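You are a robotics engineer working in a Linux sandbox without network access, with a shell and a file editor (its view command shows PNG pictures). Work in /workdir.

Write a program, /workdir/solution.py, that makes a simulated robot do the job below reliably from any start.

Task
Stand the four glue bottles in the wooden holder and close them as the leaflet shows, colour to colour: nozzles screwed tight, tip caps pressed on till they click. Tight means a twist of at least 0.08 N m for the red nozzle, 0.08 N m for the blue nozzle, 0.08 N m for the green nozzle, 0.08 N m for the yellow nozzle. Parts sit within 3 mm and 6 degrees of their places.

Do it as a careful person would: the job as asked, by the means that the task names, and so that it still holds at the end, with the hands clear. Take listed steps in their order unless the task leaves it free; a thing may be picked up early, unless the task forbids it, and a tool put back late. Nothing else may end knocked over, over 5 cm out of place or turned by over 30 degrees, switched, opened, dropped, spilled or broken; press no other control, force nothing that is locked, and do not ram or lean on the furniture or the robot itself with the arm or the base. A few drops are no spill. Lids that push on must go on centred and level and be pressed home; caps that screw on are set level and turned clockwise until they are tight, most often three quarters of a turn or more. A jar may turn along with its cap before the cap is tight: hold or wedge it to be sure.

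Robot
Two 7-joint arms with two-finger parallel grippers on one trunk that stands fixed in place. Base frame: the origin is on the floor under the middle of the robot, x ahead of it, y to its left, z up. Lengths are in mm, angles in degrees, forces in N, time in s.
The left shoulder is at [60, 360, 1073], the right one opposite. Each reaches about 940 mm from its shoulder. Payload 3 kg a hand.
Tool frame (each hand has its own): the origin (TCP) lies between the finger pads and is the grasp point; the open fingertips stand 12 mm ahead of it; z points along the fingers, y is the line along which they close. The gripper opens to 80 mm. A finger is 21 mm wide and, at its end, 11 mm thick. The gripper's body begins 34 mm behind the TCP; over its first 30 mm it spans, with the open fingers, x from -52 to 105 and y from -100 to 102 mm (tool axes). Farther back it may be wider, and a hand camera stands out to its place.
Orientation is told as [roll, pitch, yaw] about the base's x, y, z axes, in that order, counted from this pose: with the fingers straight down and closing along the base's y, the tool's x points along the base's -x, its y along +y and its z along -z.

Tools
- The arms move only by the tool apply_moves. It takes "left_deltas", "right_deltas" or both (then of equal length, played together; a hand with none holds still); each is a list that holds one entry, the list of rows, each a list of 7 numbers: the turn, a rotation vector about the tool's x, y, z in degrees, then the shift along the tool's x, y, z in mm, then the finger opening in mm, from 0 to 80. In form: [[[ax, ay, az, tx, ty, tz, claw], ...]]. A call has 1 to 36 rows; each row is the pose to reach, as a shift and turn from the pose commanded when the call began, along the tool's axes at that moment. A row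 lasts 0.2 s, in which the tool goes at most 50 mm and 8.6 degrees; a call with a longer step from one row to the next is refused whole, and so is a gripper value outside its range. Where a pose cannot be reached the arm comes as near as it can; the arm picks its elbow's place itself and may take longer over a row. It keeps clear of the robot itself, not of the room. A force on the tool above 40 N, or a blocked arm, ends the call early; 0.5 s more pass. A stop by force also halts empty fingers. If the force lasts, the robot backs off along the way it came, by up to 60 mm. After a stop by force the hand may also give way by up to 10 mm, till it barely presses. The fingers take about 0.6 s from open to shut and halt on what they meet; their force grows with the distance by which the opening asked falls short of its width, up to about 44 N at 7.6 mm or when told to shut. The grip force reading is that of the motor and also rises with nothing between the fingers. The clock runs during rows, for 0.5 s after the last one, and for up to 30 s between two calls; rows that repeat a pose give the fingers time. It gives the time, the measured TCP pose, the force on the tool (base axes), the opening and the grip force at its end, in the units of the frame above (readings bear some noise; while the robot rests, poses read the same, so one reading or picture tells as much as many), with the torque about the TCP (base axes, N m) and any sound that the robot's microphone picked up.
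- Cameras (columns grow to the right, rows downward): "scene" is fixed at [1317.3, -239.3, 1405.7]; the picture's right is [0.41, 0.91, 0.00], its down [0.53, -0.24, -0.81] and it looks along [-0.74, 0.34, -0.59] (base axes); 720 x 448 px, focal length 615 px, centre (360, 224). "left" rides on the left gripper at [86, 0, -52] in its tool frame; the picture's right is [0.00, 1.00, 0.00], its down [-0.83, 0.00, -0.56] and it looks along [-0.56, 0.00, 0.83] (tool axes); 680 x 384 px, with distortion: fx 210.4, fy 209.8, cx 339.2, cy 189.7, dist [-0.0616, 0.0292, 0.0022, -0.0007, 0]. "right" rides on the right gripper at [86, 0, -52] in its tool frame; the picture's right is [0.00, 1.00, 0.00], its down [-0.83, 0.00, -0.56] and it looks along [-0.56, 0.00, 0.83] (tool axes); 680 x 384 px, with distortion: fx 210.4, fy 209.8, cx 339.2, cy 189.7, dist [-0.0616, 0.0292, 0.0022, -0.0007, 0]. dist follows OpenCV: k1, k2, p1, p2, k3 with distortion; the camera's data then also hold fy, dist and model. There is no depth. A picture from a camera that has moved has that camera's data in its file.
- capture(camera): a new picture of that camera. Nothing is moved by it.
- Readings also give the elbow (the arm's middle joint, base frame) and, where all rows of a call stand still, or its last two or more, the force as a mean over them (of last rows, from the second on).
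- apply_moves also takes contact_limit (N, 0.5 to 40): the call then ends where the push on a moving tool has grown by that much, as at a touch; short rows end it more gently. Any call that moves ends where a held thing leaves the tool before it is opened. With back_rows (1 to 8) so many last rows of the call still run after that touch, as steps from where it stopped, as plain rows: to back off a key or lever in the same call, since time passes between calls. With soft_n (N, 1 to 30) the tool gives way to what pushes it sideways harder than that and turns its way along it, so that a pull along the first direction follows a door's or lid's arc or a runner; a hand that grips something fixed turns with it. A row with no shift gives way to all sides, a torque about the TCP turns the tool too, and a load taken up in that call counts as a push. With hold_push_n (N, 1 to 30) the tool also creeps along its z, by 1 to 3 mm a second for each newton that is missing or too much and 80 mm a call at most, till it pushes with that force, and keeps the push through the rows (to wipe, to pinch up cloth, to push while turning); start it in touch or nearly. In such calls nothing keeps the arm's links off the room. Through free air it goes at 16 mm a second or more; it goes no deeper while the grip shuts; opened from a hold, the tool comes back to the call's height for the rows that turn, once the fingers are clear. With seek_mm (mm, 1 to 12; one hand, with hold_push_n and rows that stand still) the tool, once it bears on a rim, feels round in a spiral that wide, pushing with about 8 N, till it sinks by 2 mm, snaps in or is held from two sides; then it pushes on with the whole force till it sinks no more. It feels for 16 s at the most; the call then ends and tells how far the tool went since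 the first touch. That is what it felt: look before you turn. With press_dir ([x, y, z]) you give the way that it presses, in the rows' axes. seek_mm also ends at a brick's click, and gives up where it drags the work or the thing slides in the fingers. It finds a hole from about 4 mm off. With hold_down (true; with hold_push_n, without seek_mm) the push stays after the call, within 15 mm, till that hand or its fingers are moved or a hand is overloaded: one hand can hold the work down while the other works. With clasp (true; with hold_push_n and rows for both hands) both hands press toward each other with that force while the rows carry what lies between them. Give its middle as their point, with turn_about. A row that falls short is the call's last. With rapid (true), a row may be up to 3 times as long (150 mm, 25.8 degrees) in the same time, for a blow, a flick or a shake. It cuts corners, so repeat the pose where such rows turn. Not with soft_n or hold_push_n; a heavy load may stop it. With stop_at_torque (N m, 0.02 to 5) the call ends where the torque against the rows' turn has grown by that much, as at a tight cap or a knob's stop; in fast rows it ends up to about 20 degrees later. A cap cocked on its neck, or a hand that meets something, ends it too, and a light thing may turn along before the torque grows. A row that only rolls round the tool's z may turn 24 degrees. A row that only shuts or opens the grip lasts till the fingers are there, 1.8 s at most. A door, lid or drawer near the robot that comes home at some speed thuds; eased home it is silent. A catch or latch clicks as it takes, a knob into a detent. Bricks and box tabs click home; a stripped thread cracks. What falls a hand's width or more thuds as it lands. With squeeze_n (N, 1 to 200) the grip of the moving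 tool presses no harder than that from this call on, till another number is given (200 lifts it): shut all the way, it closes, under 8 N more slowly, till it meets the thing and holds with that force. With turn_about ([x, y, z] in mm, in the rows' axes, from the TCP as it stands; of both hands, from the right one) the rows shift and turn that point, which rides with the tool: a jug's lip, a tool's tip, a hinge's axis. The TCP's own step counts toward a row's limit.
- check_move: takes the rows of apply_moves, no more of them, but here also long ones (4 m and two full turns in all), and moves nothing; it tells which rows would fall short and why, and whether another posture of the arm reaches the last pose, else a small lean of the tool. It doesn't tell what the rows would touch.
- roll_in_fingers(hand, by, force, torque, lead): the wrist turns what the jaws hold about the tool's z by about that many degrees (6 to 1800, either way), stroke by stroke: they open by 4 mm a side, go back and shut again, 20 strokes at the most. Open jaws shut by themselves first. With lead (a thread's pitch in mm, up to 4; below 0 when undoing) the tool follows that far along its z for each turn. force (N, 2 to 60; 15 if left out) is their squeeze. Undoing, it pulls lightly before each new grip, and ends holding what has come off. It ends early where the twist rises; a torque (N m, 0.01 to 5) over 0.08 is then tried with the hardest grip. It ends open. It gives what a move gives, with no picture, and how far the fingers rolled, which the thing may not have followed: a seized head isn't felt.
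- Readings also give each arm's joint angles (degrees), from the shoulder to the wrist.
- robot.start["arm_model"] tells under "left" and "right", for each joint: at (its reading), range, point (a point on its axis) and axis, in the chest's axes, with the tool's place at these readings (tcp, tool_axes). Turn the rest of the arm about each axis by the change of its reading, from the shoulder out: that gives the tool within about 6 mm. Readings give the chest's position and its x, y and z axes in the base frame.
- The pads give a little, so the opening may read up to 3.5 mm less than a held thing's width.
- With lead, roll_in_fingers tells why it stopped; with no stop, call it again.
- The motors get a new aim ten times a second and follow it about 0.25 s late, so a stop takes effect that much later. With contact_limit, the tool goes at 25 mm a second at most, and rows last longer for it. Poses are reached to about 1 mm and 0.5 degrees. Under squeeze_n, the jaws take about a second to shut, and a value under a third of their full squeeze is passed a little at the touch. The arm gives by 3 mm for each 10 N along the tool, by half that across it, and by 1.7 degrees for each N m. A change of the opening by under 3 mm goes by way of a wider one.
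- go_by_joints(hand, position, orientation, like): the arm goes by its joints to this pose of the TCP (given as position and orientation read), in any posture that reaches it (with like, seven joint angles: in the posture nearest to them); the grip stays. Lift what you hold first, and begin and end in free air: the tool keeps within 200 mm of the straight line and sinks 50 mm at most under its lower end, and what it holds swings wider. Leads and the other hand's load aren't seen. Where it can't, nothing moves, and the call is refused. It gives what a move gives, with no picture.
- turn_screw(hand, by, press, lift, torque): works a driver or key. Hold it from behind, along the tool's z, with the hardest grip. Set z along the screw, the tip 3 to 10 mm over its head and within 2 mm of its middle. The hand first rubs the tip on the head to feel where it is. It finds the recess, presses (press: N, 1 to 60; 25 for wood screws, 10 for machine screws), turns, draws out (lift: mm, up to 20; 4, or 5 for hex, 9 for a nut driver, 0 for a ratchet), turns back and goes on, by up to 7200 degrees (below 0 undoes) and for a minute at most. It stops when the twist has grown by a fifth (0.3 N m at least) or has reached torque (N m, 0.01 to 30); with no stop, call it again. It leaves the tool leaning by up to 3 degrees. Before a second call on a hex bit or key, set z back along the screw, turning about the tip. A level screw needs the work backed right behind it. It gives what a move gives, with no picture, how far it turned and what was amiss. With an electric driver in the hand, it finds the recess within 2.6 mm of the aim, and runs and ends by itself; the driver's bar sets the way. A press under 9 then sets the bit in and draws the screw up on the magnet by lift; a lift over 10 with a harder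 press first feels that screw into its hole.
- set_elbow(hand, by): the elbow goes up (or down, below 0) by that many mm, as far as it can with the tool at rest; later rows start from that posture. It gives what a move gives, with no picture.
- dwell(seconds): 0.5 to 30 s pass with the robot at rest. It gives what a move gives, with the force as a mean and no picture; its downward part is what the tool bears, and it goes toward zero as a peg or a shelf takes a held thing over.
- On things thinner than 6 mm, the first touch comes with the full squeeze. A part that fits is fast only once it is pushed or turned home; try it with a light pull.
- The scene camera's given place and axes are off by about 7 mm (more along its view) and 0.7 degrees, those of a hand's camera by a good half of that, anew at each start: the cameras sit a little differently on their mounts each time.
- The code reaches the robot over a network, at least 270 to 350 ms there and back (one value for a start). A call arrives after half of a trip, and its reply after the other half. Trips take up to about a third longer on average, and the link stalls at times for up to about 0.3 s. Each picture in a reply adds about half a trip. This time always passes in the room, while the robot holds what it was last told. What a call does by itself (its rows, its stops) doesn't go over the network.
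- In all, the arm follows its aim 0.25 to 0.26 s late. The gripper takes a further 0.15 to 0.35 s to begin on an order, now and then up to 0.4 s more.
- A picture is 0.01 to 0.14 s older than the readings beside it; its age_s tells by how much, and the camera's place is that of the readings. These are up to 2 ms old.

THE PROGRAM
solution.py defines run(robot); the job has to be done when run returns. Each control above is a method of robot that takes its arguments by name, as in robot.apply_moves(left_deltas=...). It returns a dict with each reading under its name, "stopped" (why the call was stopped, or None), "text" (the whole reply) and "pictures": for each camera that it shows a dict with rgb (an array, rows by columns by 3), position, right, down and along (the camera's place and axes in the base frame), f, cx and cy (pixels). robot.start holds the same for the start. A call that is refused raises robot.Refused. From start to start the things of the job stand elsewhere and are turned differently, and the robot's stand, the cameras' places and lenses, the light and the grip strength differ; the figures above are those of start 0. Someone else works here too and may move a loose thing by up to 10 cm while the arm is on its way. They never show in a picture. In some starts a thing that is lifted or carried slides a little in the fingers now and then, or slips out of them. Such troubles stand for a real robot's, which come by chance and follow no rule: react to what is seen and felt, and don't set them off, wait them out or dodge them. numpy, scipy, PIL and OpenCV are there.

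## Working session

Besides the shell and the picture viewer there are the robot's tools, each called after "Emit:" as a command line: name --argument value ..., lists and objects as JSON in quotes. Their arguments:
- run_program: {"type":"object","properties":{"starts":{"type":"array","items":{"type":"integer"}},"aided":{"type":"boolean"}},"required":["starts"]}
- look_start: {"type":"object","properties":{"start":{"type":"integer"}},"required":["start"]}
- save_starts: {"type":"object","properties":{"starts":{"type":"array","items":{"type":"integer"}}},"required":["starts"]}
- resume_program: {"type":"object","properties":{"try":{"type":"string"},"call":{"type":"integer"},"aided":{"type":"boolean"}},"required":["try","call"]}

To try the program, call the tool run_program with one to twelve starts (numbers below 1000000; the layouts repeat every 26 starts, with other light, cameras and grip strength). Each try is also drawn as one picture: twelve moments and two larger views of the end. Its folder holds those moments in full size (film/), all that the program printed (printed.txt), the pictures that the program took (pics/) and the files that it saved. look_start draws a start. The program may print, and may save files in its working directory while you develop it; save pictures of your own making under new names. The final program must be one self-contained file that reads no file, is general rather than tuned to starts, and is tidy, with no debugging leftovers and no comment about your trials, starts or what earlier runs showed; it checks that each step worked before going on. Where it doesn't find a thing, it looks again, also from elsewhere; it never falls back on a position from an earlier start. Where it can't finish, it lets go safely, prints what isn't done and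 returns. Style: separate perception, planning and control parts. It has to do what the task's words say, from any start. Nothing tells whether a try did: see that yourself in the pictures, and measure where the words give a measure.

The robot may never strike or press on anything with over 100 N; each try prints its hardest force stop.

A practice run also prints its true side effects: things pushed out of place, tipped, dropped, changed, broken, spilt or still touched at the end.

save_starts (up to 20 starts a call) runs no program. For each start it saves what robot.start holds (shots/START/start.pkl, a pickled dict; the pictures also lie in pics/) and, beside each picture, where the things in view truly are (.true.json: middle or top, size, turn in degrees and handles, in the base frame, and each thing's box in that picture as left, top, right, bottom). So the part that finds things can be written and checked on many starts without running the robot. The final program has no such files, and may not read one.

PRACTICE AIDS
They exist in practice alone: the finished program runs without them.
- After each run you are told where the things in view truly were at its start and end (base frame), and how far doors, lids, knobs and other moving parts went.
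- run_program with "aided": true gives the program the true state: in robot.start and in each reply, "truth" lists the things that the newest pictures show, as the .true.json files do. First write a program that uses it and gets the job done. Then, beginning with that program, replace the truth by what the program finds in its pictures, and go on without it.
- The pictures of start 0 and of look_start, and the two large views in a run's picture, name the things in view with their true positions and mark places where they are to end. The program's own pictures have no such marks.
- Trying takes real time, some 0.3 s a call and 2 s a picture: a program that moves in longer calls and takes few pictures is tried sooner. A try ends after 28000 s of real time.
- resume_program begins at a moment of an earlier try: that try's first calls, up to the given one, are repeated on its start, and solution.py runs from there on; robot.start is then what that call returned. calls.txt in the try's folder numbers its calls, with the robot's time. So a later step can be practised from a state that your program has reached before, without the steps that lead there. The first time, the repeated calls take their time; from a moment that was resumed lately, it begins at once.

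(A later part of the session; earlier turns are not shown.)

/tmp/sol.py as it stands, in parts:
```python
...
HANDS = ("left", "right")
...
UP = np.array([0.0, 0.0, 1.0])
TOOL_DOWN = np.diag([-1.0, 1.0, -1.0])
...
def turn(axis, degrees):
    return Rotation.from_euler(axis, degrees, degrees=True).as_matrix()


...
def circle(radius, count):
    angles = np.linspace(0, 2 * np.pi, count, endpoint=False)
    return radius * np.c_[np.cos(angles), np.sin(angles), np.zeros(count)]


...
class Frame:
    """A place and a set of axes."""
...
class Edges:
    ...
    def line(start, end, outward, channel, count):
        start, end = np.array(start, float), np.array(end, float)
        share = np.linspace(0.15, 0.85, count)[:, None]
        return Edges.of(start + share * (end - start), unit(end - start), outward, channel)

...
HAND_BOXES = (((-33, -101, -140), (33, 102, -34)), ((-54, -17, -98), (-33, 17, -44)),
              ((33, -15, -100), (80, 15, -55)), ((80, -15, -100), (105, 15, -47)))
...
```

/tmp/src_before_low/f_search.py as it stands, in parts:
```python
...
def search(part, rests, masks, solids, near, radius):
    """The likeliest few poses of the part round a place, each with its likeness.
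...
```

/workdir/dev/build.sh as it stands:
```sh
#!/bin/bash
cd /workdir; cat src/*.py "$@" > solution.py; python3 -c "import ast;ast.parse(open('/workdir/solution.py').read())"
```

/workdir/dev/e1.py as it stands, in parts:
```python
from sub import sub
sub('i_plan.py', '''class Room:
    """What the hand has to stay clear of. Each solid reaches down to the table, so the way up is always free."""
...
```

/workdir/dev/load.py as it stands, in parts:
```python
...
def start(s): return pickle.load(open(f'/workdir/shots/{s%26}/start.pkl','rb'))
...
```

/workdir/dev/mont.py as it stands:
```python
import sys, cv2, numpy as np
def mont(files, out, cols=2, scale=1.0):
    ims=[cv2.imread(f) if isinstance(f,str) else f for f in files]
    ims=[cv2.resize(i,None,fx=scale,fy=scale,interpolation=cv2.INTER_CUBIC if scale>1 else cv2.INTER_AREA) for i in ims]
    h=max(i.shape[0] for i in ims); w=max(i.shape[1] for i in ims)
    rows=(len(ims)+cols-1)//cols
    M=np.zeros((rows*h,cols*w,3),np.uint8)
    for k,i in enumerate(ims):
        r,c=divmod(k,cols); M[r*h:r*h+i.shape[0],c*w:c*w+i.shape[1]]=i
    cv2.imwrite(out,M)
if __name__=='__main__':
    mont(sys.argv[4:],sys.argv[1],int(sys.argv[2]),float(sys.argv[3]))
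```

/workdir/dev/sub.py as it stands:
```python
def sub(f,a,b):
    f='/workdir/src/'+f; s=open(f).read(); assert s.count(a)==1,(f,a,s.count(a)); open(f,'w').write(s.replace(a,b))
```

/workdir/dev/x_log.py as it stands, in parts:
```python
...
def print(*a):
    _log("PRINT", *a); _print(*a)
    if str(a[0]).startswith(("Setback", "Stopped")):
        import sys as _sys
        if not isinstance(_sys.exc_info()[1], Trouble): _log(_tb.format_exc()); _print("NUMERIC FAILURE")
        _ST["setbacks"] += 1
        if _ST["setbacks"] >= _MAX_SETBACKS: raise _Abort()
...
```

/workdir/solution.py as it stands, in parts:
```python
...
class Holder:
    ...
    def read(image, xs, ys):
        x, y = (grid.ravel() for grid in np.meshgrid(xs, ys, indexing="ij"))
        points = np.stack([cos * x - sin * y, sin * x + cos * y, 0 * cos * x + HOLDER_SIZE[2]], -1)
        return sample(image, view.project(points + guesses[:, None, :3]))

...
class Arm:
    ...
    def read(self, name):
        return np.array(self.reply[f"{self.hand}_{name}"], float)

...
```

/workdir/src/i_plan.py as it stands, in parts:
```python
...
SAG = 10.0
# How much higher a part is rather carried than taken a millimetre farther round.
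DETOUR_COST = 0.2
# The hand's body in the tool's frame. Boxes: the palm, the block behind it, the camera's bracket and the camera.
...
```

```bash
cd /workdir/dev; python3 - <<'E'
from load import *
best=[]
ims=[]
for n in (0,3,72):
    s=pickle.load(open(f'/workdir/shots/{n}/start.pkl','rb')); p=s['pictures']['scene']
    im=np.array(p['rgb'])[...,::-1].copy(); k=4
    im=cv2.resize(im,None,fx=k,fy=k,interpolation=cv2.INTER_CUBIC)
    for h in HANDS:
        T=Frame(np.array(s[h+'_position'],float),turn('xyz',s[h+'_orientation'])@TOOL_DOWN)
        def pr(P):
            d=T(P)-np.array(p['position']); z=d@np.array(p['along'])
            return np.c_[d@np.array(p['right'])/z*p['f']+p['cx'],d@np.array(p['down'])/z*p['f']+p['cy']]*k
        lo,hi=HAND_BOXES[1]; C=np.array(list(itertools.product(*zip(lo,hi))),float); uv=pr(C)
        I=im.copy()
        for a,b in itertools.combinations(range(8),2):
            if (C[a]!=C[b]).sum()==1: cv2.line(I,tuple(uv[a].astype(int)),tuple(uv[b].astype(int)),(0,255,0),1,cv2.LINE_AA)
        for z in (-100,-130):
            for q in pr(circle(48.,40)+z*UP): cv2.circle(I,tuple(q.astype(int)),2,(0,0,255),-1)
        c=pr(np.array([[0,0,-80.]]))[0].astype(int)
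        if c[1]>60:
            P=cv2.copyMakeBorder(I,400,400,400,400,cv2.BORDER_CONSTANT); ims.append(P[c[1]+400-250:c[1]+400+250,c[0]+400-250:c[0]+400+250])
print(len(ims)); cv2.imwrite('/tmp/hand.png',np.hstack(ims[:3]))
E
```

```text
6
```

View /tmp/hand.png

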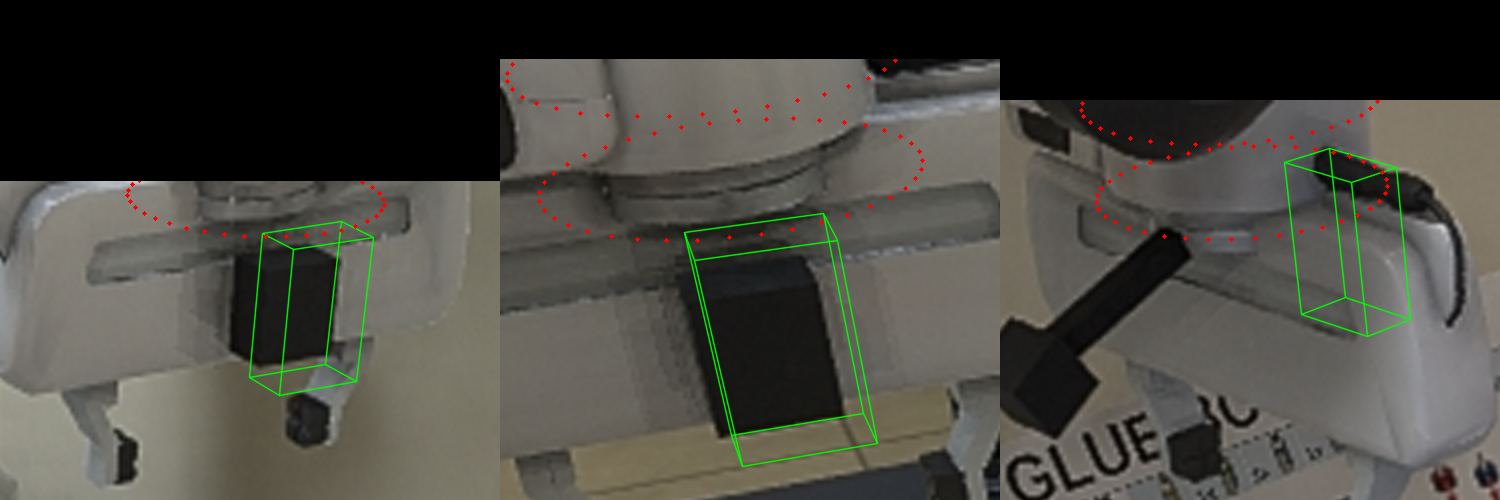

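```bash
cd /workdir/dev; python3 - <<'E'
from sub import sub
sub('i_plan.py','''# How much higher a part is rather carried than taken a millimetre farther round.
''','''# In choosing a load's way, each millimetre of its length counts like this much height.
''')
E
cd ..; dev/build.sh; python3 - <<'E'
import ast,re,collections
s=open('/workdir/solution.py').read(); t=ast.parse(s)
words=collections.Counter(re.findall(r'[A-Za-z_]\w*',s))
defs=set()
for n in ast.walk(t):
    if isinstance(n,(ast.FunctionDef,ast.ClassDef)): defs.add(n.name)
    elif isinstance(n,ast.Name) and isinstance(n.ctx,ast.Store): defs.add(n.id)
    elif isinstance(n,ast.arg): defs.add(n.arg)
    elif isinstance(n,ast.alias): defs.add((n.asname or n.name).split('.')[0])
    elif isinstance(n,ast.Attribute) and isinstance(n.ctx,ast.Store): defs.add(n.attr)
print('once only:',[d for d in defs if words[d]<2])
print('lines',s.count('\n'),'long',sum(len(l)>120 for l in s.split('\n')))
print([l.strip()[:110] for l in s.split('\n') if re.search(r'open\(|pickle|truth|imwrite|debug|trial|\brun \d|start \d|print\(|TODO',l)])
E
cat src/b_view.py src/f_search.py | head -220
```

```text
once only: ['__getitem__', '__call__', '__str__', '__matmul__', 'run']
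lines 2354 long 0
['print(f"Setback: {trouble}.")', 'print(f"Stopped: {trouble}.")', 'print(f"Not done: {\', \'.join(left)}." if left else "All four bottles stand closed in the holder.")']

# ======================================================================================================================
# Perception: cameras and pictures
# ======================================================================================================================

# Hue, the hue distances at which membership is full and nil, and the saturations at which it is nil and full.
HUES = {"red": (0, 9, 15, 0.30, 0.42), "blue": (222, 15, 25, 0.26, 0.38), "green": (130, 28, 42, 0.16, 0.27),
        "yellow": (50, 9, 15, 0.32, 0.45), "wood": (25, 9, 15, 0.12, 0.22)}
# Mixes of red, green and blue that fall where a surface of that kind ends.
CHANNELS = {"red": (1.0, -1.0, 0.0), "blue": (-0.8, -0.2, 1.0), "green": (-0.9, 1.0, -0.1),
            "yellow": (0.2, 0.8, -1.0), "wood": (1.0, 0.0, -1.0), "dark": (-0.5, -0.35, -0.15),
            "any": (0.0, 0.0, 0.0)}


def white_balanced(rgb):
    """Scales red and blue so that the commonest near-grey of the brighter half becomes grey."""
    pixels = cv2.GaussianBlur(rgb, (0, 0), 1.0)[::4, ::4].reshape(-1, 3).astype(np.float32) + 1
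    brightness = pixels.mean(1)
    pixels = pixels[(brightness >= np.percentile(brightness, 40)) & (pixels.min(1) < 250)]
    tint, cast = np.log(pixels[:, [0, 2]] / pixels[:, [1]]), np.zeros(2)
    for spread in (0.2, 0.12, 0.08, 0.06):
        weight = np.exp(-((tint - cast) ** 2).sum(1) / (2 * spread ** 2))
        cast = np.clip(weight @ tint / (weight.sum() + 1e-9), -0.2, 0.2)
    return (rgb * np.exp([-cast[0], 0.0, -cast[1]]) / 255).astype(np.float32)


def packed(values, kind=np.uint8):
    """Values of at most 1 as an image of whole numbers, which takes little memory."""
    return (np.clip(values, -1.0, 1.0) * np.iinfo(kind).max).round().astype(kind)


def sample(image, uv, method=cv2.INTER_LINEAR):
    """The packed image's values at any array of pixel positions; zero outside."""
    flat = np.clip(uv.reshape(-1, 2), -9, 9999).astype(np.float32)
    count, width = len(flat), 1024
    grid = np.zeros((count // width + 1, width, 2), np.float32)
    grid.reshape(-1, 2)[:count] = flat
    values = cv2.remap(image, grid, None, method) / np.float32(np.iinfo(image.dtype).max)
    return values.reshape((-1,) + image.shape[2:])[:count].reshape(uv.shape[:-1] + image.shape[2:])


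class Mount:
    """Where a camera sits on its hand: the place that the robot gives for it, and the error of that place."""

    def __init__(self, picture, tool):
        axes = np.array([picture["right"], picture["down"], picture["along"]], float).T
        self.given = tool.inverse @ Frame(np.array(picture["position"], float), Rotation.from_matrix(axes).as_matrix())
        self.error = Frame.step(np.zeros(6))


class View:
    """One picture, with the pose and the opening of the hand that took it."""

    def __init__(self, picture, mount, tool, opening):
        self.mount, self.tool, self.opening = mount, tool, opening
        self.focal = np.array([picture["f"], picture.get("fy", picture["f"])], float)
        self.centre = np.array([picture["cx"], picture["cy"]], float) - 0.5
        self.distortion = np.array(picture.get("dist", np.zeros(5)), float)
        self.rgb = np.ascontiguousarray(picture["rgb"])

    @property
    def camera(self):
        return self.tool @ self.mount.given @ self.mount.error

    def project(self, points, camera=None):
        camera = camera or self.camera
        local = (points - camera.p) @ camera.R
        depth = np.maximum(local[..., 2], 1e-3)
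        x, y = np.clip(local[..., 0] / depth, -4, 4), np.clip(local[..., 1] / depth, -4, 4)
        k1, k2, p1, p2, k3 = self.distortion
        r2 = x * x + y * y
        radial = 1 + r2 * (k1 + r2 * (k2 + r2 * k3))
        bent = np.stack([x * radial + 2 * p1 * x * y + p2 * (r2 + 2 * x * x),
                         y * radial + 2 * p2 * x * y + p1 * (r2 + 2 * y * y)], -1)
        return bent * self.focal + self.centre

    def rays(self, uv):
        lens = np.array([[self.focal[0], 0, self.centre[0]], [0, self.focal[1], self.centre[1]], [0, 0, 1]])
        flat = cv2.undistortPointsIter(np.array(uv, float).reshape(-1, 1, 2), lens, self.distortion, None, None,
                                       (cv2.TERM_CRITERIA_COUNT, 20, 0)).reshape(-1, 2)
        return unit(np.c_[flat, np.ones(len(flat))] @ self.camera.R.T)

    def smoothed(self):
        return cv2.GaussianBlur(white_balanced(self.rgb), (0, 0), 0.6)

    @cached_property
    def colour(self):
        """For each colour, how much each pixel belongs to it; under "bright", how bright it is."""
        hue, saturation, value = cv2.split(cv2.cvtColor(self.smoothed(), cv2.COLOR_RGB2HSV))
        maps = {name: packed(ramp(np.abs(wrap(hue - middle)), nil, full) * ramp(saturation, pale, rich)
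                             * ramp(value, 0.04, 0.08)) for name, (middle, full, nil, pale, rich) in HUES.items()}
        return {**maps, "bright": packed(value)}

    @cached_property
    def slopes(self):
        smooth = self.smoothed()
        return [packed(cv2.Scharr(smooth, -1, dx, 1 - dx, scale=1 / 32), np.int16) for dx in (1, 0)]

    def blobs(self, colour, mask=255):
        """The middles of the patches of one colour."""
        _, _, stats, middles = cv2.connectedComponentsWithStats(((self.colour[colour] & mask) > 127).astype(np.uint8))
        return middles[1:][stats[1:, cv2.CC_STAT_AREA] >= 6]

    @cached_property
    def fingers(self):
        return [solid.at(self.tool) for solid in finger_solids(self.opening)]

    @cached_property
    def frame_mask(self):
        """Set but for the picture's border and the strip that the palm takes up."""
        palm = self.project(self.tool(np.linspace((21.0, -100.0, -34.0), (21.0, 100.0, -34.0), 21)))
        mask = np.zeros(self.rgb.shape[:2], np.uint8)
        mask[3:min(int(palm[:, 1].min()), len(mask) - 3), 3:-3] = 255
        return mask

    @cached_property
    def open_mask(self):
        """Set where the picture shows neither the palm nor the fingers and the shade close to them."""
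        return self.without(self.frame_mask, [solid.corners for solid in self.fingers])

    def without(self, mask, bodies):
        """The mask, cleared in and just round the outlines of these sets of points."""
        mask = mask.copy()
        for points in bodies:
            if ((points - self.camera.p) @ self.camera.R[:, 2]).min() > 5:
                outline = cv2.convexHull(self.project(points).round().astype(np.int32))
                cv2.fillConvexPoly(mask, outline, 0)
                cv2.polylines(mask, [outline], True, 0, 3)
        return mask

    def shows(self, points, solids=()):
        """Which of these points are in the picture, clear of the hand and not behind the solids."""
        shown = sample(self.open_mask, self.project(points)) > 0.99
        for solid in solids:
            shown[shown] = ~solid.hides(points[shown], self.camera.p, 0.8)
        return shown


# ======================================================================================================================
# Perception: searching for a part
# ======================================================================================================================

def likeness(part, places, axes, masks, solids):
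    """For each pose of the part, how well its colour fills its own paint and stays off the rest.

    masks holds the views, each with the pixels that count in it.
    """
    points, normals, kinds = part.shape.template
    world = places[:, None] + points @ axes.transpose(0, 2, 1)
    normals = normals @ axes.transpose(0, 2, 1)
    middles = world[:, kinds == 0].mean(1)
    total, weight = np.zeros(len(places)), np.zeros(len(places))
    for view, mask in masks.items():
        sight = view.camera.p - middles
        facing = (normals @ unit(sight)[:, :, None])[..., 0]
        share = np.where(kinds == 2, 0.7 * (np.abs(facing) < 0.3), np.maximum(facing, 0.0))
        uv = view.project(world)
        seen = share * sample(mask, uv)
        coloured = seen * sample(view.colour[part.colour], uv)
        on, off = (coloured[:, group].sum(1) / (seen[:, group].sum(1) + 1e-6) for group in (kinds == 0, kinds > 0))
        trust = (seen.sum(1) / share.sum(1)) ** 2 * np.minimum(1.0, 250.0 / np.linalg.norm(sight, axis=1)) ** 2
        trust *= view.shows(middles, solids)
        total, weight = total + trust * (on - off), weight + trust
    return total / (weight + 0.1)


def candidates(part, height, masks):
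    """Points at this height that the views show in the part's colour."""
    spots = [np.zeros((0, 3))]
    for view, mask in masks.items():
        patches = view.blobs(part.colour, mask)
        if len(patches):
            rays = view.rays(patches)
            rays = rays[rays[:, 2] < -0.3]
            spots.append(view.camera.p + rays * ((height - view.camera.p[2]) / rays[:, 2:]))
    spots = np.vstack(spots)
    return spots[np.unique(np.floor(spots[:, :2] / 6), axis=0, return_index=True)[1]]


def best_apart(shape, middles, axes, scores, count):
    """The numbers of the best poses, leaving out each that is much like a better one."""
    broad = (axes[:, :, None, 0] * axes[:, None, :, 0]).reshape(-1, 9) * (shape is BOTTLE)
    marks = np.c_[middles / shape.size[0] * 2, 1.5 * axes[:, :, 2], 1.5 * broad]
    chosen, left = [], np.argsort(-scores)
    while len(left) and len(chosen) < count:
        chosen.append(left[0])
        left = left[np.linalg.norm(marks[left] - marks[left[0]], axis=1) > 1]
    return np.array(chosen)


def search(part, rests, masks, solids, near, radius):
    """The likeliest few poses of the part round a place, each with its likeness.

    It sets out from the given ways to rest. A single one is kept to; from several, the pose may stray every way.
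    """
    shape, chance, loose = part.shape, np.random.default_rng(0), len(rests) > 1
    spins = turn("z", np.arange(0.0, 360.0 if loose else 180.0, 30.0 if loose or shape is BOTTLE else 180.0)[:, None])
    seeds = [(spot, spin @ rest.R) for rest in rests for spot in candidates(part, rest(shape.middle)[2], masks)
             if np.linalg.norm((spot - near)[:2]) < radius for spin in spins]
    if not seeds:
        return []
    middles, axes = map(np.array, zip(*seeds))
    shifts, turns = np.array([1, 1, 0.5 * loose]) * shape.size[0] / 6, np.array([0.7 * loose, 0.7 * loose, 1]) * 15.0
    for keep, spread in ((20, 1.0), (12, 0.8), (8, 0.5), (6, 0.3), (5, 0.15), (5, 0.0)):
        places = middles - axes @ shape.middle
        scores = likeness(part, places, axes, masks, solids)
        scores -= np.min([solid.distance(middles) for solid in solids], axis=0) < 3
        best = best_apart(shape, middles, axes, scores, keep)
        found = [(Frame(places[k], axes[k]), float(scores[k])) for k in best]
        parents = np.repeat(best, 16 + 24 * loose)
        strays = spread * chance.normal(size=(2, len(parents), 3))
        middles = np.vstack([middles[best], middles[parents] + shifts * strays[0]])
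        twists = Rotation.from_rotvec(turns * strays[1], degrees=True).as_matrix()
        axes = np.vstack([axes[best], twists @ axes[parents]])
    return found
```

```bash
cd /workdir; ls; wc -l solution.py; cp solution.py /tmp/cur.py; sh dev/build.sh 2>&1 | tail -3; cmp solution.py /tmp/cur.py && echo same; python -c "import ast;ast.parse(open('solution.py').read())"; grep -n "open(\|x_log\|pickle\|truth" solution.py | head
```

```text
dev
pics
runs
shots
solution.py
src
start0
2354 solution.py
same
```

Emit:
run_program --starts '[149,150,151,152,153,154,155,156,157,158]'

```text
start 149: the program ran to its end; ended at 878 s after 309 calls; force stops 0; side effects: none; picture: runs/046_start149/film.png
truly, at the start (base frame, mm): red-labelled glue bottle middle [620.0, 266.0, 793.0], turned 51.0 degrees; blue-labelled glue bottle middle [399.0, 288.0, 793.0], turned 72.0 degrees; green-labelled glue bottle middle [483.0, 70.0, 793.0], turned -164.0 degrees; yellow-labelled glue bottle middle [613.0, 349.0, 793.0], turned 64.0 degrees; red nozzle middle [689.0, 8.0, 757.0], turned -158.0 degrees; red tip cap middle [720.0, 74.0, 752.0], turned -50.0 degrees; blue nozzle middle [697.0, 222.0, 757.0], turned -51.0 degrees; blue tip cap middle [523.0, 284.0, 752.0], turned 10.0 degrees; green nozzle middle [388.0, 8.0, 757.0], turned 35.0 degrees; green tip cap middle [535.0, 9.0, 752.0], turned 85.0 degrees; yellow nozzle middle [336.0, 78.0, 757.0], turned -44.0 degrees; yellow tip cap middle [453.0, 246.0, 752.0], turned 59.0 degrees; glue bottle leaflet middle [526.0, 519.0, 873.0], turned -1.0 degrees; white pouch bundle middle [785.0, 45.0, 748.0], turned 3.0 degrees; yellow pouch bundle middle [785.0, 180.0, 748.0], turned -4.0 degrees
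truly, at the end (base frame, mm): red-labelled glue bottle middle [419.0, 161.0, 801.0], turned 92.0 degrees; blue-labelled glue bottle middle [484.0, 160.0, 801.0], turned 90.0 degrees; green-labelled glue bottle middle [548.0, 160.0, 801.0], turned -90.0 degrees; yellow-labelled glue bottle middle [611.0, 160.0, 801.0], turned 89.0 degrees; red nozzle middle [419.0, 161.0, 861.0], turned -156.0 degrees; red tip cap middle [419.0, 161.0, 871.0], turned -49.0 degrees; blue nozzle middle [484.0, 160.0, 861.0], turned -51.0 degrees; blue tip cap middle [484.0, 160.0, 871.0], turned -5.0 degrees; green nozzle middle [548.0, 160.0, 861.0], turned 20.0 degrees; green tip cap middle [548.0, 160.0, 871.0], turned 76.0 degrees; yellow nozzle middle [611.0, 160.0, 861.0], turned -103.0 degrees; yellow tip cap middle [611.0, 160.0, 871.0], turned 27.0 degrees
All four bottles stand closed in the holder.

start 150: the program ran to its end; ended at 894 s after 338 calls; force stops 0; side effects: none; picture: runs/046_start150/film.png
truly, at the start (base frame, mm): red-labelled glue bottle middle [547.0, -90.0, 793.0], turned 43.0 degrees; blue-labelled glue bottle middle [379.0, -56.0, 793.0], turned 157.0 degrees; green-labelled glue bottle middle [592.0, 162.0, 793.0], turned -178.0 degrees; yellow-labelled glue bottle middle [337.0, 186.0, 793.0], turned 26.0 degrees; red nozzle middle [267.0, 122.0, 757.0], turned -82.0 degrees; red tip cap middle [662.0, -47.0, 752.0], turned 107.0 degrees; blue nozzle middle [496.0, 210.0, 757.0], turned -94.0 degrees; blue tip cap middle [644.0, -107.0, 752.0], turned 135.0 degrees; green nozzle middle [309.0, -66.0, 757.0], turned 175.0 degrees; green tip cap middle [659.0, 213.0, 752.0], turned 143.0 degrees; yellow nozzle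 middle [612.0, -24.0, 757.0], turned -129.0 degrees; yellow tip cap middle [487.0, -20.0, 752.0], turned -122.0 degrees; glue bottle leaflet middle [465.0, 404.0, 873.0], turned 0.0 degrees; white pouch bundle middle [735.0, -55.0, 748.0], turned 3.0 degrees; pink pouch bundle middle [735.0, 215.0, 748.0], turned 2.0 degrees; yellow pouch bundle middle [735.0, 80.0, 748.0], turned -4.0 degrees
truly, at the end (base frame, mm): red-labelled glue bottle middle [369.0, 60.0, 801.0], turned 90.0 degrees; blue-labelled glue bottle middle [433.0, 60.0, 801.0], turned 88.0 degrees; green-labelled glue bottle middle [497.0, 59.0, 801.0], turned -89.0 degrees; yellow-labelled glue bottle middle [561.0, 60.0, 801.0], turned 92.0 degrees; red nozzle middle [369.0, 60.0, 861.0], turned -98.0 degrees; red tip cap middle [369.0, 60.0, 871.0], turned 111.0 degrees; blue nozzle middle [433.0, 60.0, 861.0], turned -94.0 degrees; blue tip cap middle [433.0, 60.0, 871.0], turned 130.0 degrees; green nozzle middle [497.0, 59.0, 861.0], turned 176.0 degrees; green tip cap middle [497.0, 59.0, 871.0], turned 143.0 degrees; yellow nozzle middle [561.0, 60.0, 861.0], turned -143.0 degrees; yellow tip cap middle [561.0, 60.0, 871.0], turned -133.0 degrees
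All four bottles stand closed in the holder.

start 151: the program ran to its end; ended at 1002 s after 353 calls; force stops 0; side effects: none; picture: runs/046_start151/film.png
truly, at the start (base frame, mm): red-labelled glue bottle middle [799.0, 2.0, 793.0], turned 81.0 degrees; blue-labelled glue bottle middle [468.0, -67.0, 793.0], turned 169.0 degrees; green-labelled glue bottle middle [858.0, -66.0, 793.0], turned 166.0 degrees; yellow-labelled glue bottle middle [576.0, -103.0, 793.0], turned 26.0 degrees; red nozzle middle [684.0, 43.0, 757.0], turned 120.0 degrees; red tip cap middle [549.0, -58.0, 752.0], turned 85.0 degrees; blue nozzle middle [571.0, 91.0, 757.0], turned 50.0 degrees; blue tip cap middle [775.0, -83.0, 752.0], turned -56.0 degrees; green nozzle middle [489.0, -159.0, 757.0], turned -22.0 degrees; green tip cap middle [734.0, -27.0, 752.0], turned -148.0 degrees; yellow nozzle middle [643.0, 162.0, 757.0], turned -86.0 degrees; yellow tip cap middle [584.0, -254.0, 752.0], turned 130.0 degrees; white pouch bundle middle [764.0, -346.0, 748.0], turned -42.0 degrees; glue bottle leaflet middle [883.0, 148.0, 873.0], turned -49.0 degrees
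truly, at the end (base frame, mm): red-labelled glue bottle middle [586.0, -7.0, 801.0], turned 46.0 degrees; blue-labelled glue bottle middle [631.0, -51.0, 801.0], turned -134.0 degrees; green-labelled glue bottle middle [676.0, -97.0, 801.0], turned 44.0 degrees; yellow-labelled glue bottle middle [722.0, -142.0, 801.0], turned 46.0 degrees; red nozzle middle [586.0, -7.0, 861.0], turned 106.0 degrees; red tip cap middle [586.0, -7.0, 871.0], turned 87.0 degrees; blue nozzle middle [631.0, -51.0, 861.0], turned 50.0 degrees; blue tip cap middle [631.0, -51.0, 871.0], turned -41.0 degrees; green nozzle middle [676.0, -97.0, 861.0], turned -6.0 degrees; green tip cap middle [676.0, -97.0, 871.0], turned -151.0 degrees; yellow nozzle middle [722.0, -142.0, 861.0], turned -85.0 degrees; yellow tip cap middle [722.0, -142.0, 871.0], turned 116.0 degrees
Setback: there is no way to grasp the blue tip cap.
All four bottles stand closed in the holder.

start 152: the program ran to its end; ended at 865 s after 307 calls; force stops 0; side effects: none; picture: runs/046_start152/film.png
truly, at the start (base frame, mm): red-labelled glue bottle middle [411.0, 219.0, 793.0], turned -2.0 degrees; blue-labelled glue bottle middle [542.0, 11.0, 793.0], turned -25.0 degrees; green-labelled glue bottle middle [681.0, 316.0, 793.0], turned 49.0 degrees; yellow-labelled glue bottle middle [764.0, 300.0, 793.0], turned -84.0 degrees; red nozzle middle [592.0, 269.0, 757.0], turned 94.0 degrees; red tip cap middle [483.0, 62.0, 752.0], turned -3.0 degrees; blue nozzle middle [624.0, -35.0, 757.0], turned -106.0 degrees; blue tip cap middle [505.0, 305.0, 752.0], turned -153.0 degrees; green nozzle middle [633.0, 90.0, 757.0], turned -31.0 degrees; green tip cap middle [716.0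, 12.0, 752.0], turned 91.0 degrees; yellow nozzle middle [490.0, 242.0, 757.0], turned 7.0 degrees; yellow tip cap middle [622.0, 34.0, 752.0], turned -19.0 degrees; glue bottle leaflet middle [589.0, 492.0, 873.0], turned -2.0 degrees
truly, at the end (base frame, mm): red-labelled glue bottle middle [469.0, 159.0, 801.0], turned -88.0 degrees; blue-labelled glue bottle middle [533.0, 159.0, 801.0], turned -88.0 degrees; green-labelled glue bottle middle [597.0, 159.0, 801.0], turned 89.0 degrees; yellow-labelled glue bottle middle [661.0, 160.0, 801.0], turned -89.0 degrees; red nozzle middle [469.0, 159.0, 861.0], turned 98.0 degrees; red tip cap middle [469.0, 159.0, 871.0], turned -1.0 degrees; blue nozzle middle [533.0, 159.0, 861.0], turned -103.0 degrees; blue tip cap middle [533.0, 159.0, 871.0], turned -151.0 degrees; green nozzle middle [597.0, 159.0, 861.0], turned -4.0 degrees; green tip cap middle [597.0, 159.0, 871.0], turned 84.0 degrees; yellow nozzle middle [661.0, 160.0, 861.0], turned -6.0 degrees; yellow tip cap middle [661.0, 160.0, 871.0], turned -21.0 degrees
All four bottles stand closed in the holder.

start 153: the program ran to its end; ended at 844 s after 307 calls; force stops 0; side effects: none; picture: runs/046_start153/film.png
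truly, at the start (base frame, mm): red-labelled glue bottle middle [599.0, 249.0, 793.0], turned -99.0 degrees; blue-labelled glue bottle middle [392.0, 186.0, 793.0], turned -103.0 degrees; green-labelled glue bottle middle [645.0, 131.0, 793.0], turned 27.0 degrees; yellow-labelled glue bottle middle [283.0, 142.0, 793.0], turned 40.0 degrees; red nozzle middle [370.0, 16.0, 757.0], turned -62.0 degrees; red tip cap middle [475.0, 25.0, 752.0], turned -22.0 degrees; blue nozzle middle [661.0, -31.0, 757.0], turned -121.0 degrees; blue tip cap middle [354.0, 245.0, 752.0], turned -141.0 degrees; green nozzle middle [499.0, 194.0, 757.0], turned -112.0 degrees; green tip cap middle [554.0, 212.0, 752.0], turned -165.0 degrees; yellow nozzle middle [579.0, 12.0, 757.0], turned 87.0 degrees; yellow tip cap middle [323.0, 1.0, 752.0], turned -22.0 degrees; glue bottle leaflet middle [462.0, 457.0, 873.0], turned -3.0 degrees; white pouch bundle middle [735.0, -5.0, 748.0], turned 3.0 degrees; yellow pouch bundle middle [735.0, 130.0, 748.0], turned -4.0 degrees; pink pouch bundle middle [735.0, 265.0, 748.0], turned 2.0 degrees
truly, at the end (base frame, mm): red-labelled glue bottle middle [369.0, 110.0, 801.0], turned -89.0 degrees; blue-labelled glue bottle middle [433.0, 109.0, 801.0], turned -89.0 degrees; green-labelled glue bottle middle [497.0, 111.0, 801.0], turned 91.0 degrees; yellow-labelled glue bottle middle [561.0, 110.0, 801.0], turned 89.0 degrees; red nozzle middle [369.0, 110.0, 861.0], turned -46.0 degrees; red tip cap middle [369.0, 110.0, 871.0], turned -4.0 degrees; blue nozzle middle [433.0, 109.0, 861.0], turned -120.0 degrees; blue tip cap middle [433.0, 109.0, 871.0], turned -157.0 degrees; green nozzle middle [497.0, 111.0, 861.0], turned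 -126.0 degrees; green tip cap middle [497.0, 111.0, 871.0], turned -160.0 degrees; yellow nozzle middle [561.0, 110.0, 861.0], turned 73.0 degrees; yellow tip cap middle [561.0, 110.0, 871.0], turned -8.0 degrees
All four bottles stand closed in the holder.

start 154: the program ran to its end; ended at 883 s after 319 calls; force stops 0; side effects: none; picture: runs/046_start154/film.png
truly, at the start (base frame, mm): red-labelled glue bottle middle [554.0, 231.0, 793.0], turned -97.0 degrees; blue-labelled glue bottle middle [462.0, 256.0, 793.0], turned 170.0 degrees; green-labelled glue bottle middle [657.0, 238.0, 793.0], turned 57.0 degrees; yellow-labelled glue bottle middle [794.0, -25.0, 793.0], turned 48.0 degrees; red nozzle middle [635.0, 5.0, 757.0], turned -18.0 degrees; red tip cap middle [823.0, 79.0, 752.0], turned -160.0 degrees; blue nozzle middle [778.0, 275.0, 757.0], turned 146.0 degrees; blue tip cap middle [736.0, 26.0, 752.0], turned -78.0 degrees; green nozzle middle [487.0, 201.0, 757.0], turned -56.0 degrees; green tip cap middle [687.0, 175.0, 752.0], turned -123.0 degrees; yellow nozzle middle [431.0, -10.0, 757.0], turned -130.0 degrees; yellow tip cap middle [545.0, -36.0, 752.0], turned -94.0 degrees; glue bottle leaflet middle [628.0, 450.0, 873.0], turned -3.0 degrees; white pouch bundle middle [885.0, -5.0, 748.0], turned 3.0 degrees; yellow pouch bundle middle [885.0, 130.0, 748.0], turned -4.0 degrees
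truly, at the end (base frame, mm): red-labelled glue bottle middle [519.0, 110.0, 801.0], turned -88.0 degrees; blue-labelled glue bottle middle [584.0, 109.0, 801.0], turned 90.0 degrees; green-labelled glue bottle middle [647.0, 110.0, 801.0], turned 90.0 degrees; yellow-labelled glue bottle middle [712.0, 110.0, 801.0], turned 90.0 degrees; red nozzle middle [519.0, 110.0, 861.0], turned -13.0 degrees; red tip cap middle [519.0, 110.0, 871.0], turned -127.0 degrees; blue nozzle middle [584.0, 109.0, 861.0], turned 116.0 degrees; blue tip cap middle [584.0, 109.0, 871.0], turned -93.0 degrees; green nozzle middle [647.0, 110.0, 861.0], turned -73.0 degrees; green tip cap middle [647.0, 110.0, 871.0], turned -123.0 degrees; yellow nozzle middle [712.0, 110.0, 861.0], turned 17.0 degrees; yellow tip cap middle [712.0, 110.0, 871.0], turned -94.0 degrees
All four bottles stand closed in the holder.

start 155: the program ran to its end; ended at 884 s after 320 calls; force stops 0; side effects: none; picture: runs/046_start155/film.png
truly, at the start (base frame, mm): red-labelled glue bottle middle [546.0, -96.0, 793.0], turned 128.0 degrees; blue-labelled glue bottle middle [528.0, 270.0, 793.0], turned -92.0 degrees; green-labelled glue bottle middle [682.0, 186.0, 793.0], turned 28.0 degrees; yellow-labelled glue bottle middle [451.0, 190.0, 793.0], turned -20.0 degrees; red nozzle middle [791.0, 22.0, 757.0], turned 71.0 degrees; red tip cap middle [745.0, 138.0, 752.0], turned 9.0 degrees; blue nozzle middle [594.0, 238.0, 757.0], turned -87.0 degrees; blue tip cap middle [600.0, -97.0, 752.0], turned 89.0 degrees; green nozzle middle [598.0, -7.0, 757.0], turned 52.0 degrees; green tip cap middle [666.0, -72.0, 752.0], turned -126.0 degrees; yellow nozzle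 middle [426.0, 57.0, 757.0], turned -139.0 degrees; yellow tip cap middle [731.0, -79.0, 752.0], turned 53.0 degrees; glue bottle leaflet middle [655.0, 428.0, 873.0], turned 1.0 degrees; white pouch bundle middle [885.0, -55.0, 748.0], turned 3.0 degrees; yellow pouch bundle middle [885.0, 80.0, 748.0], turned -4.0 degrees
truly, at the end (base frame, mm): red-labelled glue bottle middle [519.0, 60.0, 801.0], turned 91.0 degrees; blue-labelled glue bottle middle [583.0, 60.0, 801.0], turned -89.0 degrees; green-labelled glue bottle middle [647.0, 61.0, 801.0], turned 91.0 degrees; yellow-labelled glue bottle middle [711.0, 59.0, 801.0], turned -89.0 degrees; red nozzle middle [519.0, 60.0, 861.0], turned 117.0 degrees; red tip cap middle [519.0, 60.0, 871.0], turned 10.0 degrees; blue nozzle middle [583.0, 60.0, 861.0], turned -84.0 degrees; blue tip cap middle [583.0, 60.0, 871.0], turned 67.0 degrees; green nozzle middle [647.0, 61.0, 861.0], turned 81.0 degrees; green tip cap middle [647.0, 61.0, 871.0], turned -109.0 degrees; yellow nozzle middle [711.0, 59.0, 861.0], turned -123.0 degrees; yellow tip cap middle [711.0, 59.0, 871.0], turned 101.0 degrees
All four bottles stand closed in the holder.

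start 156: the program ran to its end; ended at 924 s after 334 calls; force stops 0; side effects: none; picture: runs/046_start156/film.png
truly, at the start (base frame, mm): red-labelled glue bottle middle [848.0, -36.0, 793.0], turned -161.0 degrees; blue-labelled glue bottle middle [694.0, 163.0, 793.0], turned -19.0 degrees; green-labelled glue bottle middle [818.0, 171.0, 793.0], turned -178.0 degrees; yellow-labelled glue bottle middle [544.0, 186.0, 793.0], turned -48.0 degrees; red nozzle middle [790.0, 268.0, 757.0], turned 127.0 degrees; red tip cap middle [607.0, -49.0, 752.0], turned 135.0 degrees; blue nozzle middle [507.0, -16.0, 757.0], turned 128.0 degrees; blue tip cap middle [877.0, 101.0, 752.0], turned 20.0 degrees; green nozzle middle [653.0, -45.0, 757.0], turned 170.0 degrees; green tip cap middle [473.0, 55.0, 752.0], turned -75.0 degrees; yellow nozzle middle [676.0, -95.0, 757.0], turned -76.0 degrees; yellow tip cap middle [535.0, -73.0, 752.0], turned -58.0 degrees; glue bottle leaflet middle [753.0, 416.0, 873.0], turned -2.0 degrees
truly, at the end (base frame, mm): red-labelled glue bottle middle [569.0, 60.0, 801.0], turned -90.0 degrees; blue-labelled glue bottle middle [632.0, 60.0, 801.0], turned -90.0 degrees; green-labelled glue bottle middle [696.0, 60.0, 801.0], turned 90.0 degrees; yellow-labelled glue bottle middle [761.0, 59.0, 801.0], turned -91.0 degrees; red nozzle middle [569.0, 60.0, 861.0], turned 81.0 degrees; red tip cap middle [569.0, 60.0, 871.0], turned 135.0 degrees; blue nozzle middle [632.0, 60.0, 861.0], turned 129.0 degrees; blue tip cap middle [632.0, 60.0, 871.0], turned -117.0 degrees; green nozzle middle [696.0, 60.0, 861.0], turned 171.0 degrees; green tip cap middle [696.0, 60.0, 871.0], turned -73.0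 degrees; yellow nozzle middle [761.0, 59.0, 861.0], turned -60.0 degrees; yellow tip cap middle [761.0, 59.0, 871.0], turned -43.0 degrees
All four bottles stand closed in the holder.

start 157: the program ran to its end; ended at 899 s after 322 calls; force stops 0; side effects: none; picture: runs/046_start157/film.png
truly, at the start (base frame, mm): red-labelled glue bottle middle [687.0, 166.0, 793.0], turned -135.0 degrees; blue-labelled glue bottle middle [594.0, 179.0, 793.0], turned -99.0 degrees; green-labelled glue bottle middle [835.0, -45.0, 793.0], turned -116.0 degrees; yellow-labelled glue bottle middle [727.0, 101.0, 793.0], turned -127.0 degrees; red nozzle middle [494.0, 9.0, 757.0], turned 152.0 degrees; red tip cap middle [485.0, -57.0, 752.0], turned 173.0 degrees; blue nozzle middle [711.0, -211.0, 757.0], turned 1.0 degrees; blue tip cap middle [580.0, -72.0, 752.0], turned 122.0 degrees; green nozzle middle [637.0, 226.0, 757.0], turned 128.0 degrees; green tip cap middle [625.0, -134.0, 752.0], turned 170.0 degrees; yellow nozzle middle [777.0, 14.0, 757.0], turned 84.0 degrees; yellow tip cap middle [562.0, -162.0, 752.0], turned -50.0 degrees; white pouch bundle middle [764.0, -276.0, 748.0], turned -42.0 degrees; yellow pouch bundle middle [859.0, -180.0, 748.0], turned -49.0 degrees; glue bottle leaflet middle [943.0, 231.0, 873.0], turned -44.0 degrees
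truly, at the end (base frame, mm): red-labelled glue bottle middle [586.0, 64.0, 801.0], turned -134.0 degrees; blue-labelled glue bottle middle [631.0, 18.0, 801.0], turned 45.0 degrees; green-labelled glue bottle middle [677.0, -26.0, 801.0], turned -134.0 degrees; yellow-labelled glue bottle middle [723.0, -71.0, 801.0], turned -134.0 degrees; red nozzle middle [586.0, 64.0, 861.0], turned 153.0 degrees; red tip cap middle [586.0, 64.0, 871.0], turned 157.0 degrees; blue nozzle middle [631.0, 18.0, 861.0], turned 0.0 degrees; blue tip cap middle [631.0, 18.0, 871.0], turned 121.0 degrees; green nozzle middle [677.0, -26.0, 861.0], turned 130.0 degrees; green tip cap middle [677.0, -26.0, 871.0], turned 171.0 degrees; yellow nozzle middle [723.0, -71.0, 861.0], turned 24.0 degrees; yellow tip cap middle [723.0, -71.0, 871.0], turned -33.0 degrees
All four bottles stand closed in the holder.

start 158: the program ran to its end; ended at 871 s after 322 calls; force stops 0; side effects: none; picture: runs/046_start158/film.png
truly, at the start (base frame, mm): red-labelled glue bottle middle [738.0, 18.0, 793.0], turned -38.0 degrees; blue-labelled glue bottle middle [630.0, 45.0, 793.0], turned -47.0 degrees; green-labelled glue bottle middle [636.0, -275.0, 793.0], turned -176.0 degrees; yellow-labelled glue bottle middle [571.0, 112.0, 793.0], turned -164.0 degrees; red nozzle middle [784.0, -120.0, 757.0], turned -179.0 degrees; red tip cap middle [692.0, -6.0, 752.0], turned 9.0 degrees; blue nozzle middle [491.0, -131.0, 757.0], turned -124.0 degrees; blue tip cap middle [503.0, -220.0, 752.0], turned -162.0 degrees; green nozzle middle [401.0, -115.0, 757.0], turned -39.0 degrees; green tip cap middle [493.0, 84.0, 752.0], turned 21.0 degrees; yellow nozzle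 middle [424.0, -162.0, 757.0], turned -26.0 degrees; yellow tip cap middle [574.0, -240.0, 752.0], turned -107.0 degrees; glue bottle leaflet middle [841.0, 164.0, 873.0], turned -50.0 degrees; white pouch bundle middle [693.0, -346.0, 748.0], turned -42.0 degrees; yellow pouch bundle middle [788.0, -251.0, 748.0], turned -49.0 degrees; pink pouch bundle middle [884.0, -155.0, 748.0], turned -43.0 degrees
truly, at the end (base frame, mm): red-labelled glue bottle middle [515.0, -6.0, 801.0], turned -135.0 degrees; blue-labelled glue bottle middle [561.0, -52.0, 801.0], turned 45.0 degrees; green-labelled glue bottle middle [606.0, -98.0, 801.0], turned -135.0 degrees; yellow-labelled glue bottle middle [651.0, -142.0, 801.0], turned -136.0 degrees; red nozzle middle [515.0, -6.0, 861.0], turned 180.0 degrees; red tip cap middle [515.0, -6.0, 871.0], turned 23.0 degrees; blue nozzle middle [561.0, -52.0, 861.0], turned -168.0 degrees; blue tip cap middle [561.0, -52.0, 871.0], turned -160.0 degrees; green nozzle middle [606.0, -98.0, 861.0], turned -38.0 degrees; green tip cap middle [606.0, -98.0, 871.0], turned 21.0 degrees; yellow nozzle middle [651.0, -142.0, 861.0], turned -27.0 degrees; yellow tip cap middle [651.0, -142.0, 871.0], turned -93.0 degrees
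All four bottles stand closed in the holder.
```

View /workdir/runs/046_start151/film.png

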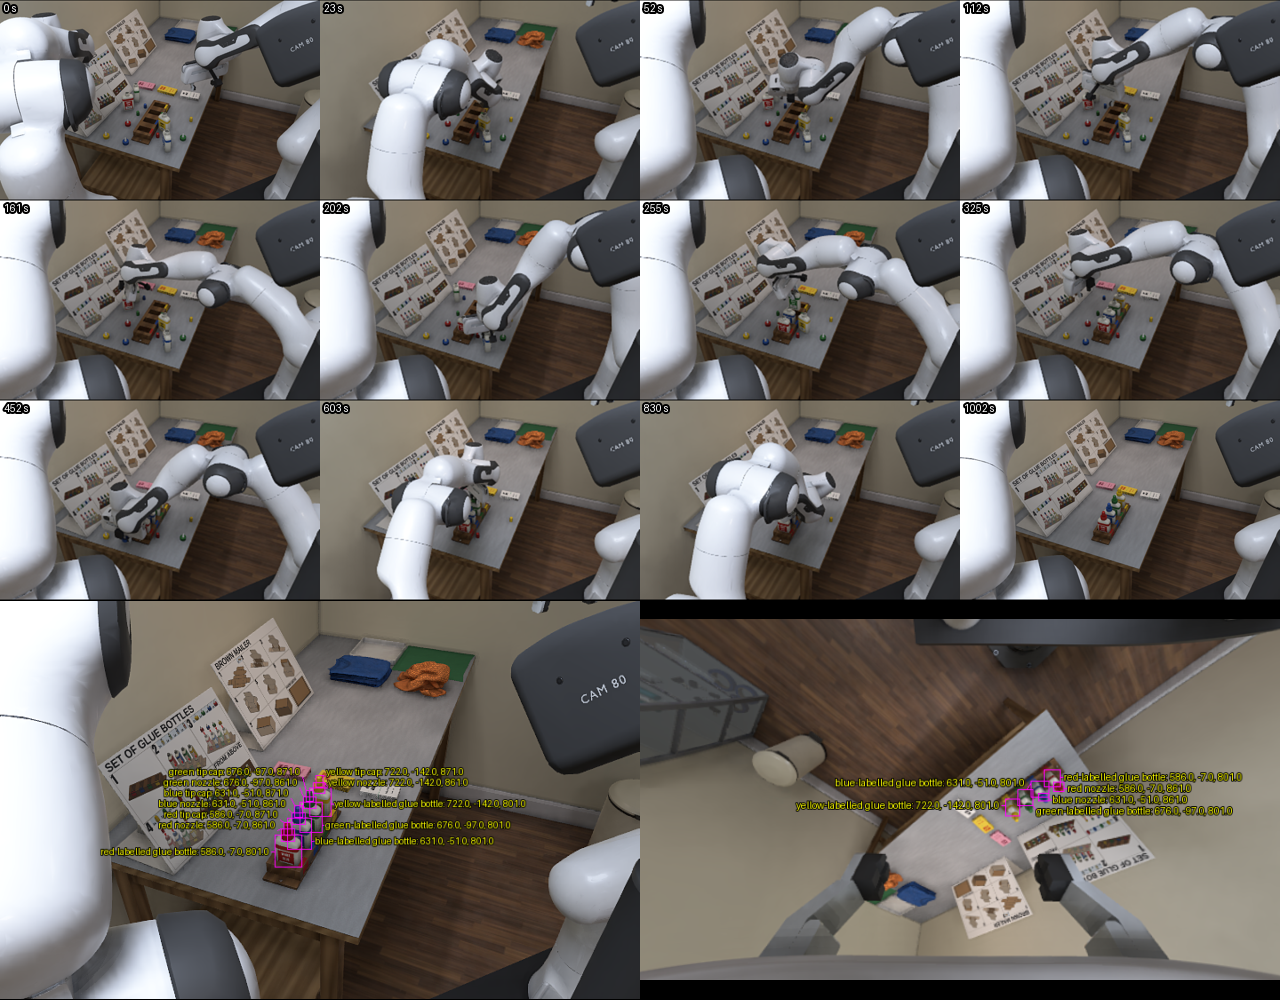

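```bash
cd /workdir; for d in runs/046_*; do echo "== $d"; cat $d/printed.txt | head -5; ls $d | tr '\n' ' '; echo; done; sed -n 1,30p runs/046_start151/calls.txt | cut -c1-220
```

```text
== runs/046_start149
All four bottles stand closed in the holder.
calls.txt film film.png pics printed.txt solution.py 
== runs/046_start150
All four bottles stand closed in the holder.
calls.txt film film.png pics printed.txt solution.py 
== runs/046_start151
Setback: there is no way to grasp the blue tip cap.
All four bottles stand closed in the holder.
calls.txt film film.png pics printed.txt solution.py 
== runs/046_start152
All four bottles stand closed in the holder.
calls.txt film film.png pics printed.txt solution.py 
== runs/046_start153
All four bottles stand closed in the holder.
calls.txt film film.png pics printed.txt solution.py 
== runs/046_start154
All four bottles stand closed in the holder.
calls.txt film film.png pics printed.txt solution.py 
== runs/046_start155
All four bottles stand closed in the holder.
calls.txt film film.png pics printed.txt solution.py 
== runs/046_start156
All four bottles stand closed in the holder.
calls.txt film film.png pics printed.txt solution.py 
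== runs/046_start157
All four bottles stand closed in the holder.
calls.txt film film.png pics printed.txt solution.py 
== runs/046_start158
All four bottles stand closed in the holder.
calls.txt film film.png pics printed.txt solution.py 
1 3.2 s apply_moves
2 5.3 s go_by_joints
3 7.1 s apply_moves
4 9.8 s go_by_joints
5 11.5 s go_by_joints
6 11.9 s capture
7 13.8 s go_by_joints
8 14.1 s capture
9 16.8 s go_by_joints
10 17.1 s capture
11 20.2 s go_by_joints
12 20.6 s capture
13 23.1 s go_by_joints
14 23.6 s capture
15 26.4 s go_by_joints
16 26.8 s capture
17 29.6 s apply_moves
18 34.7 s go_by_joints
19 37.9 s go_by_joints
20 39.6 s go_by_joints
21 39.9 s capture
22 42.0 s go_by_joints
23 42.3 s capture
24 44.9 s go_by_joints
25 45.4 s capture
26 48.6 s go_by_joints
27 49.0 s capture
28 51.3 s go_by_joints
29 51.7 s capture
30 54.7 s go_by_joints
```

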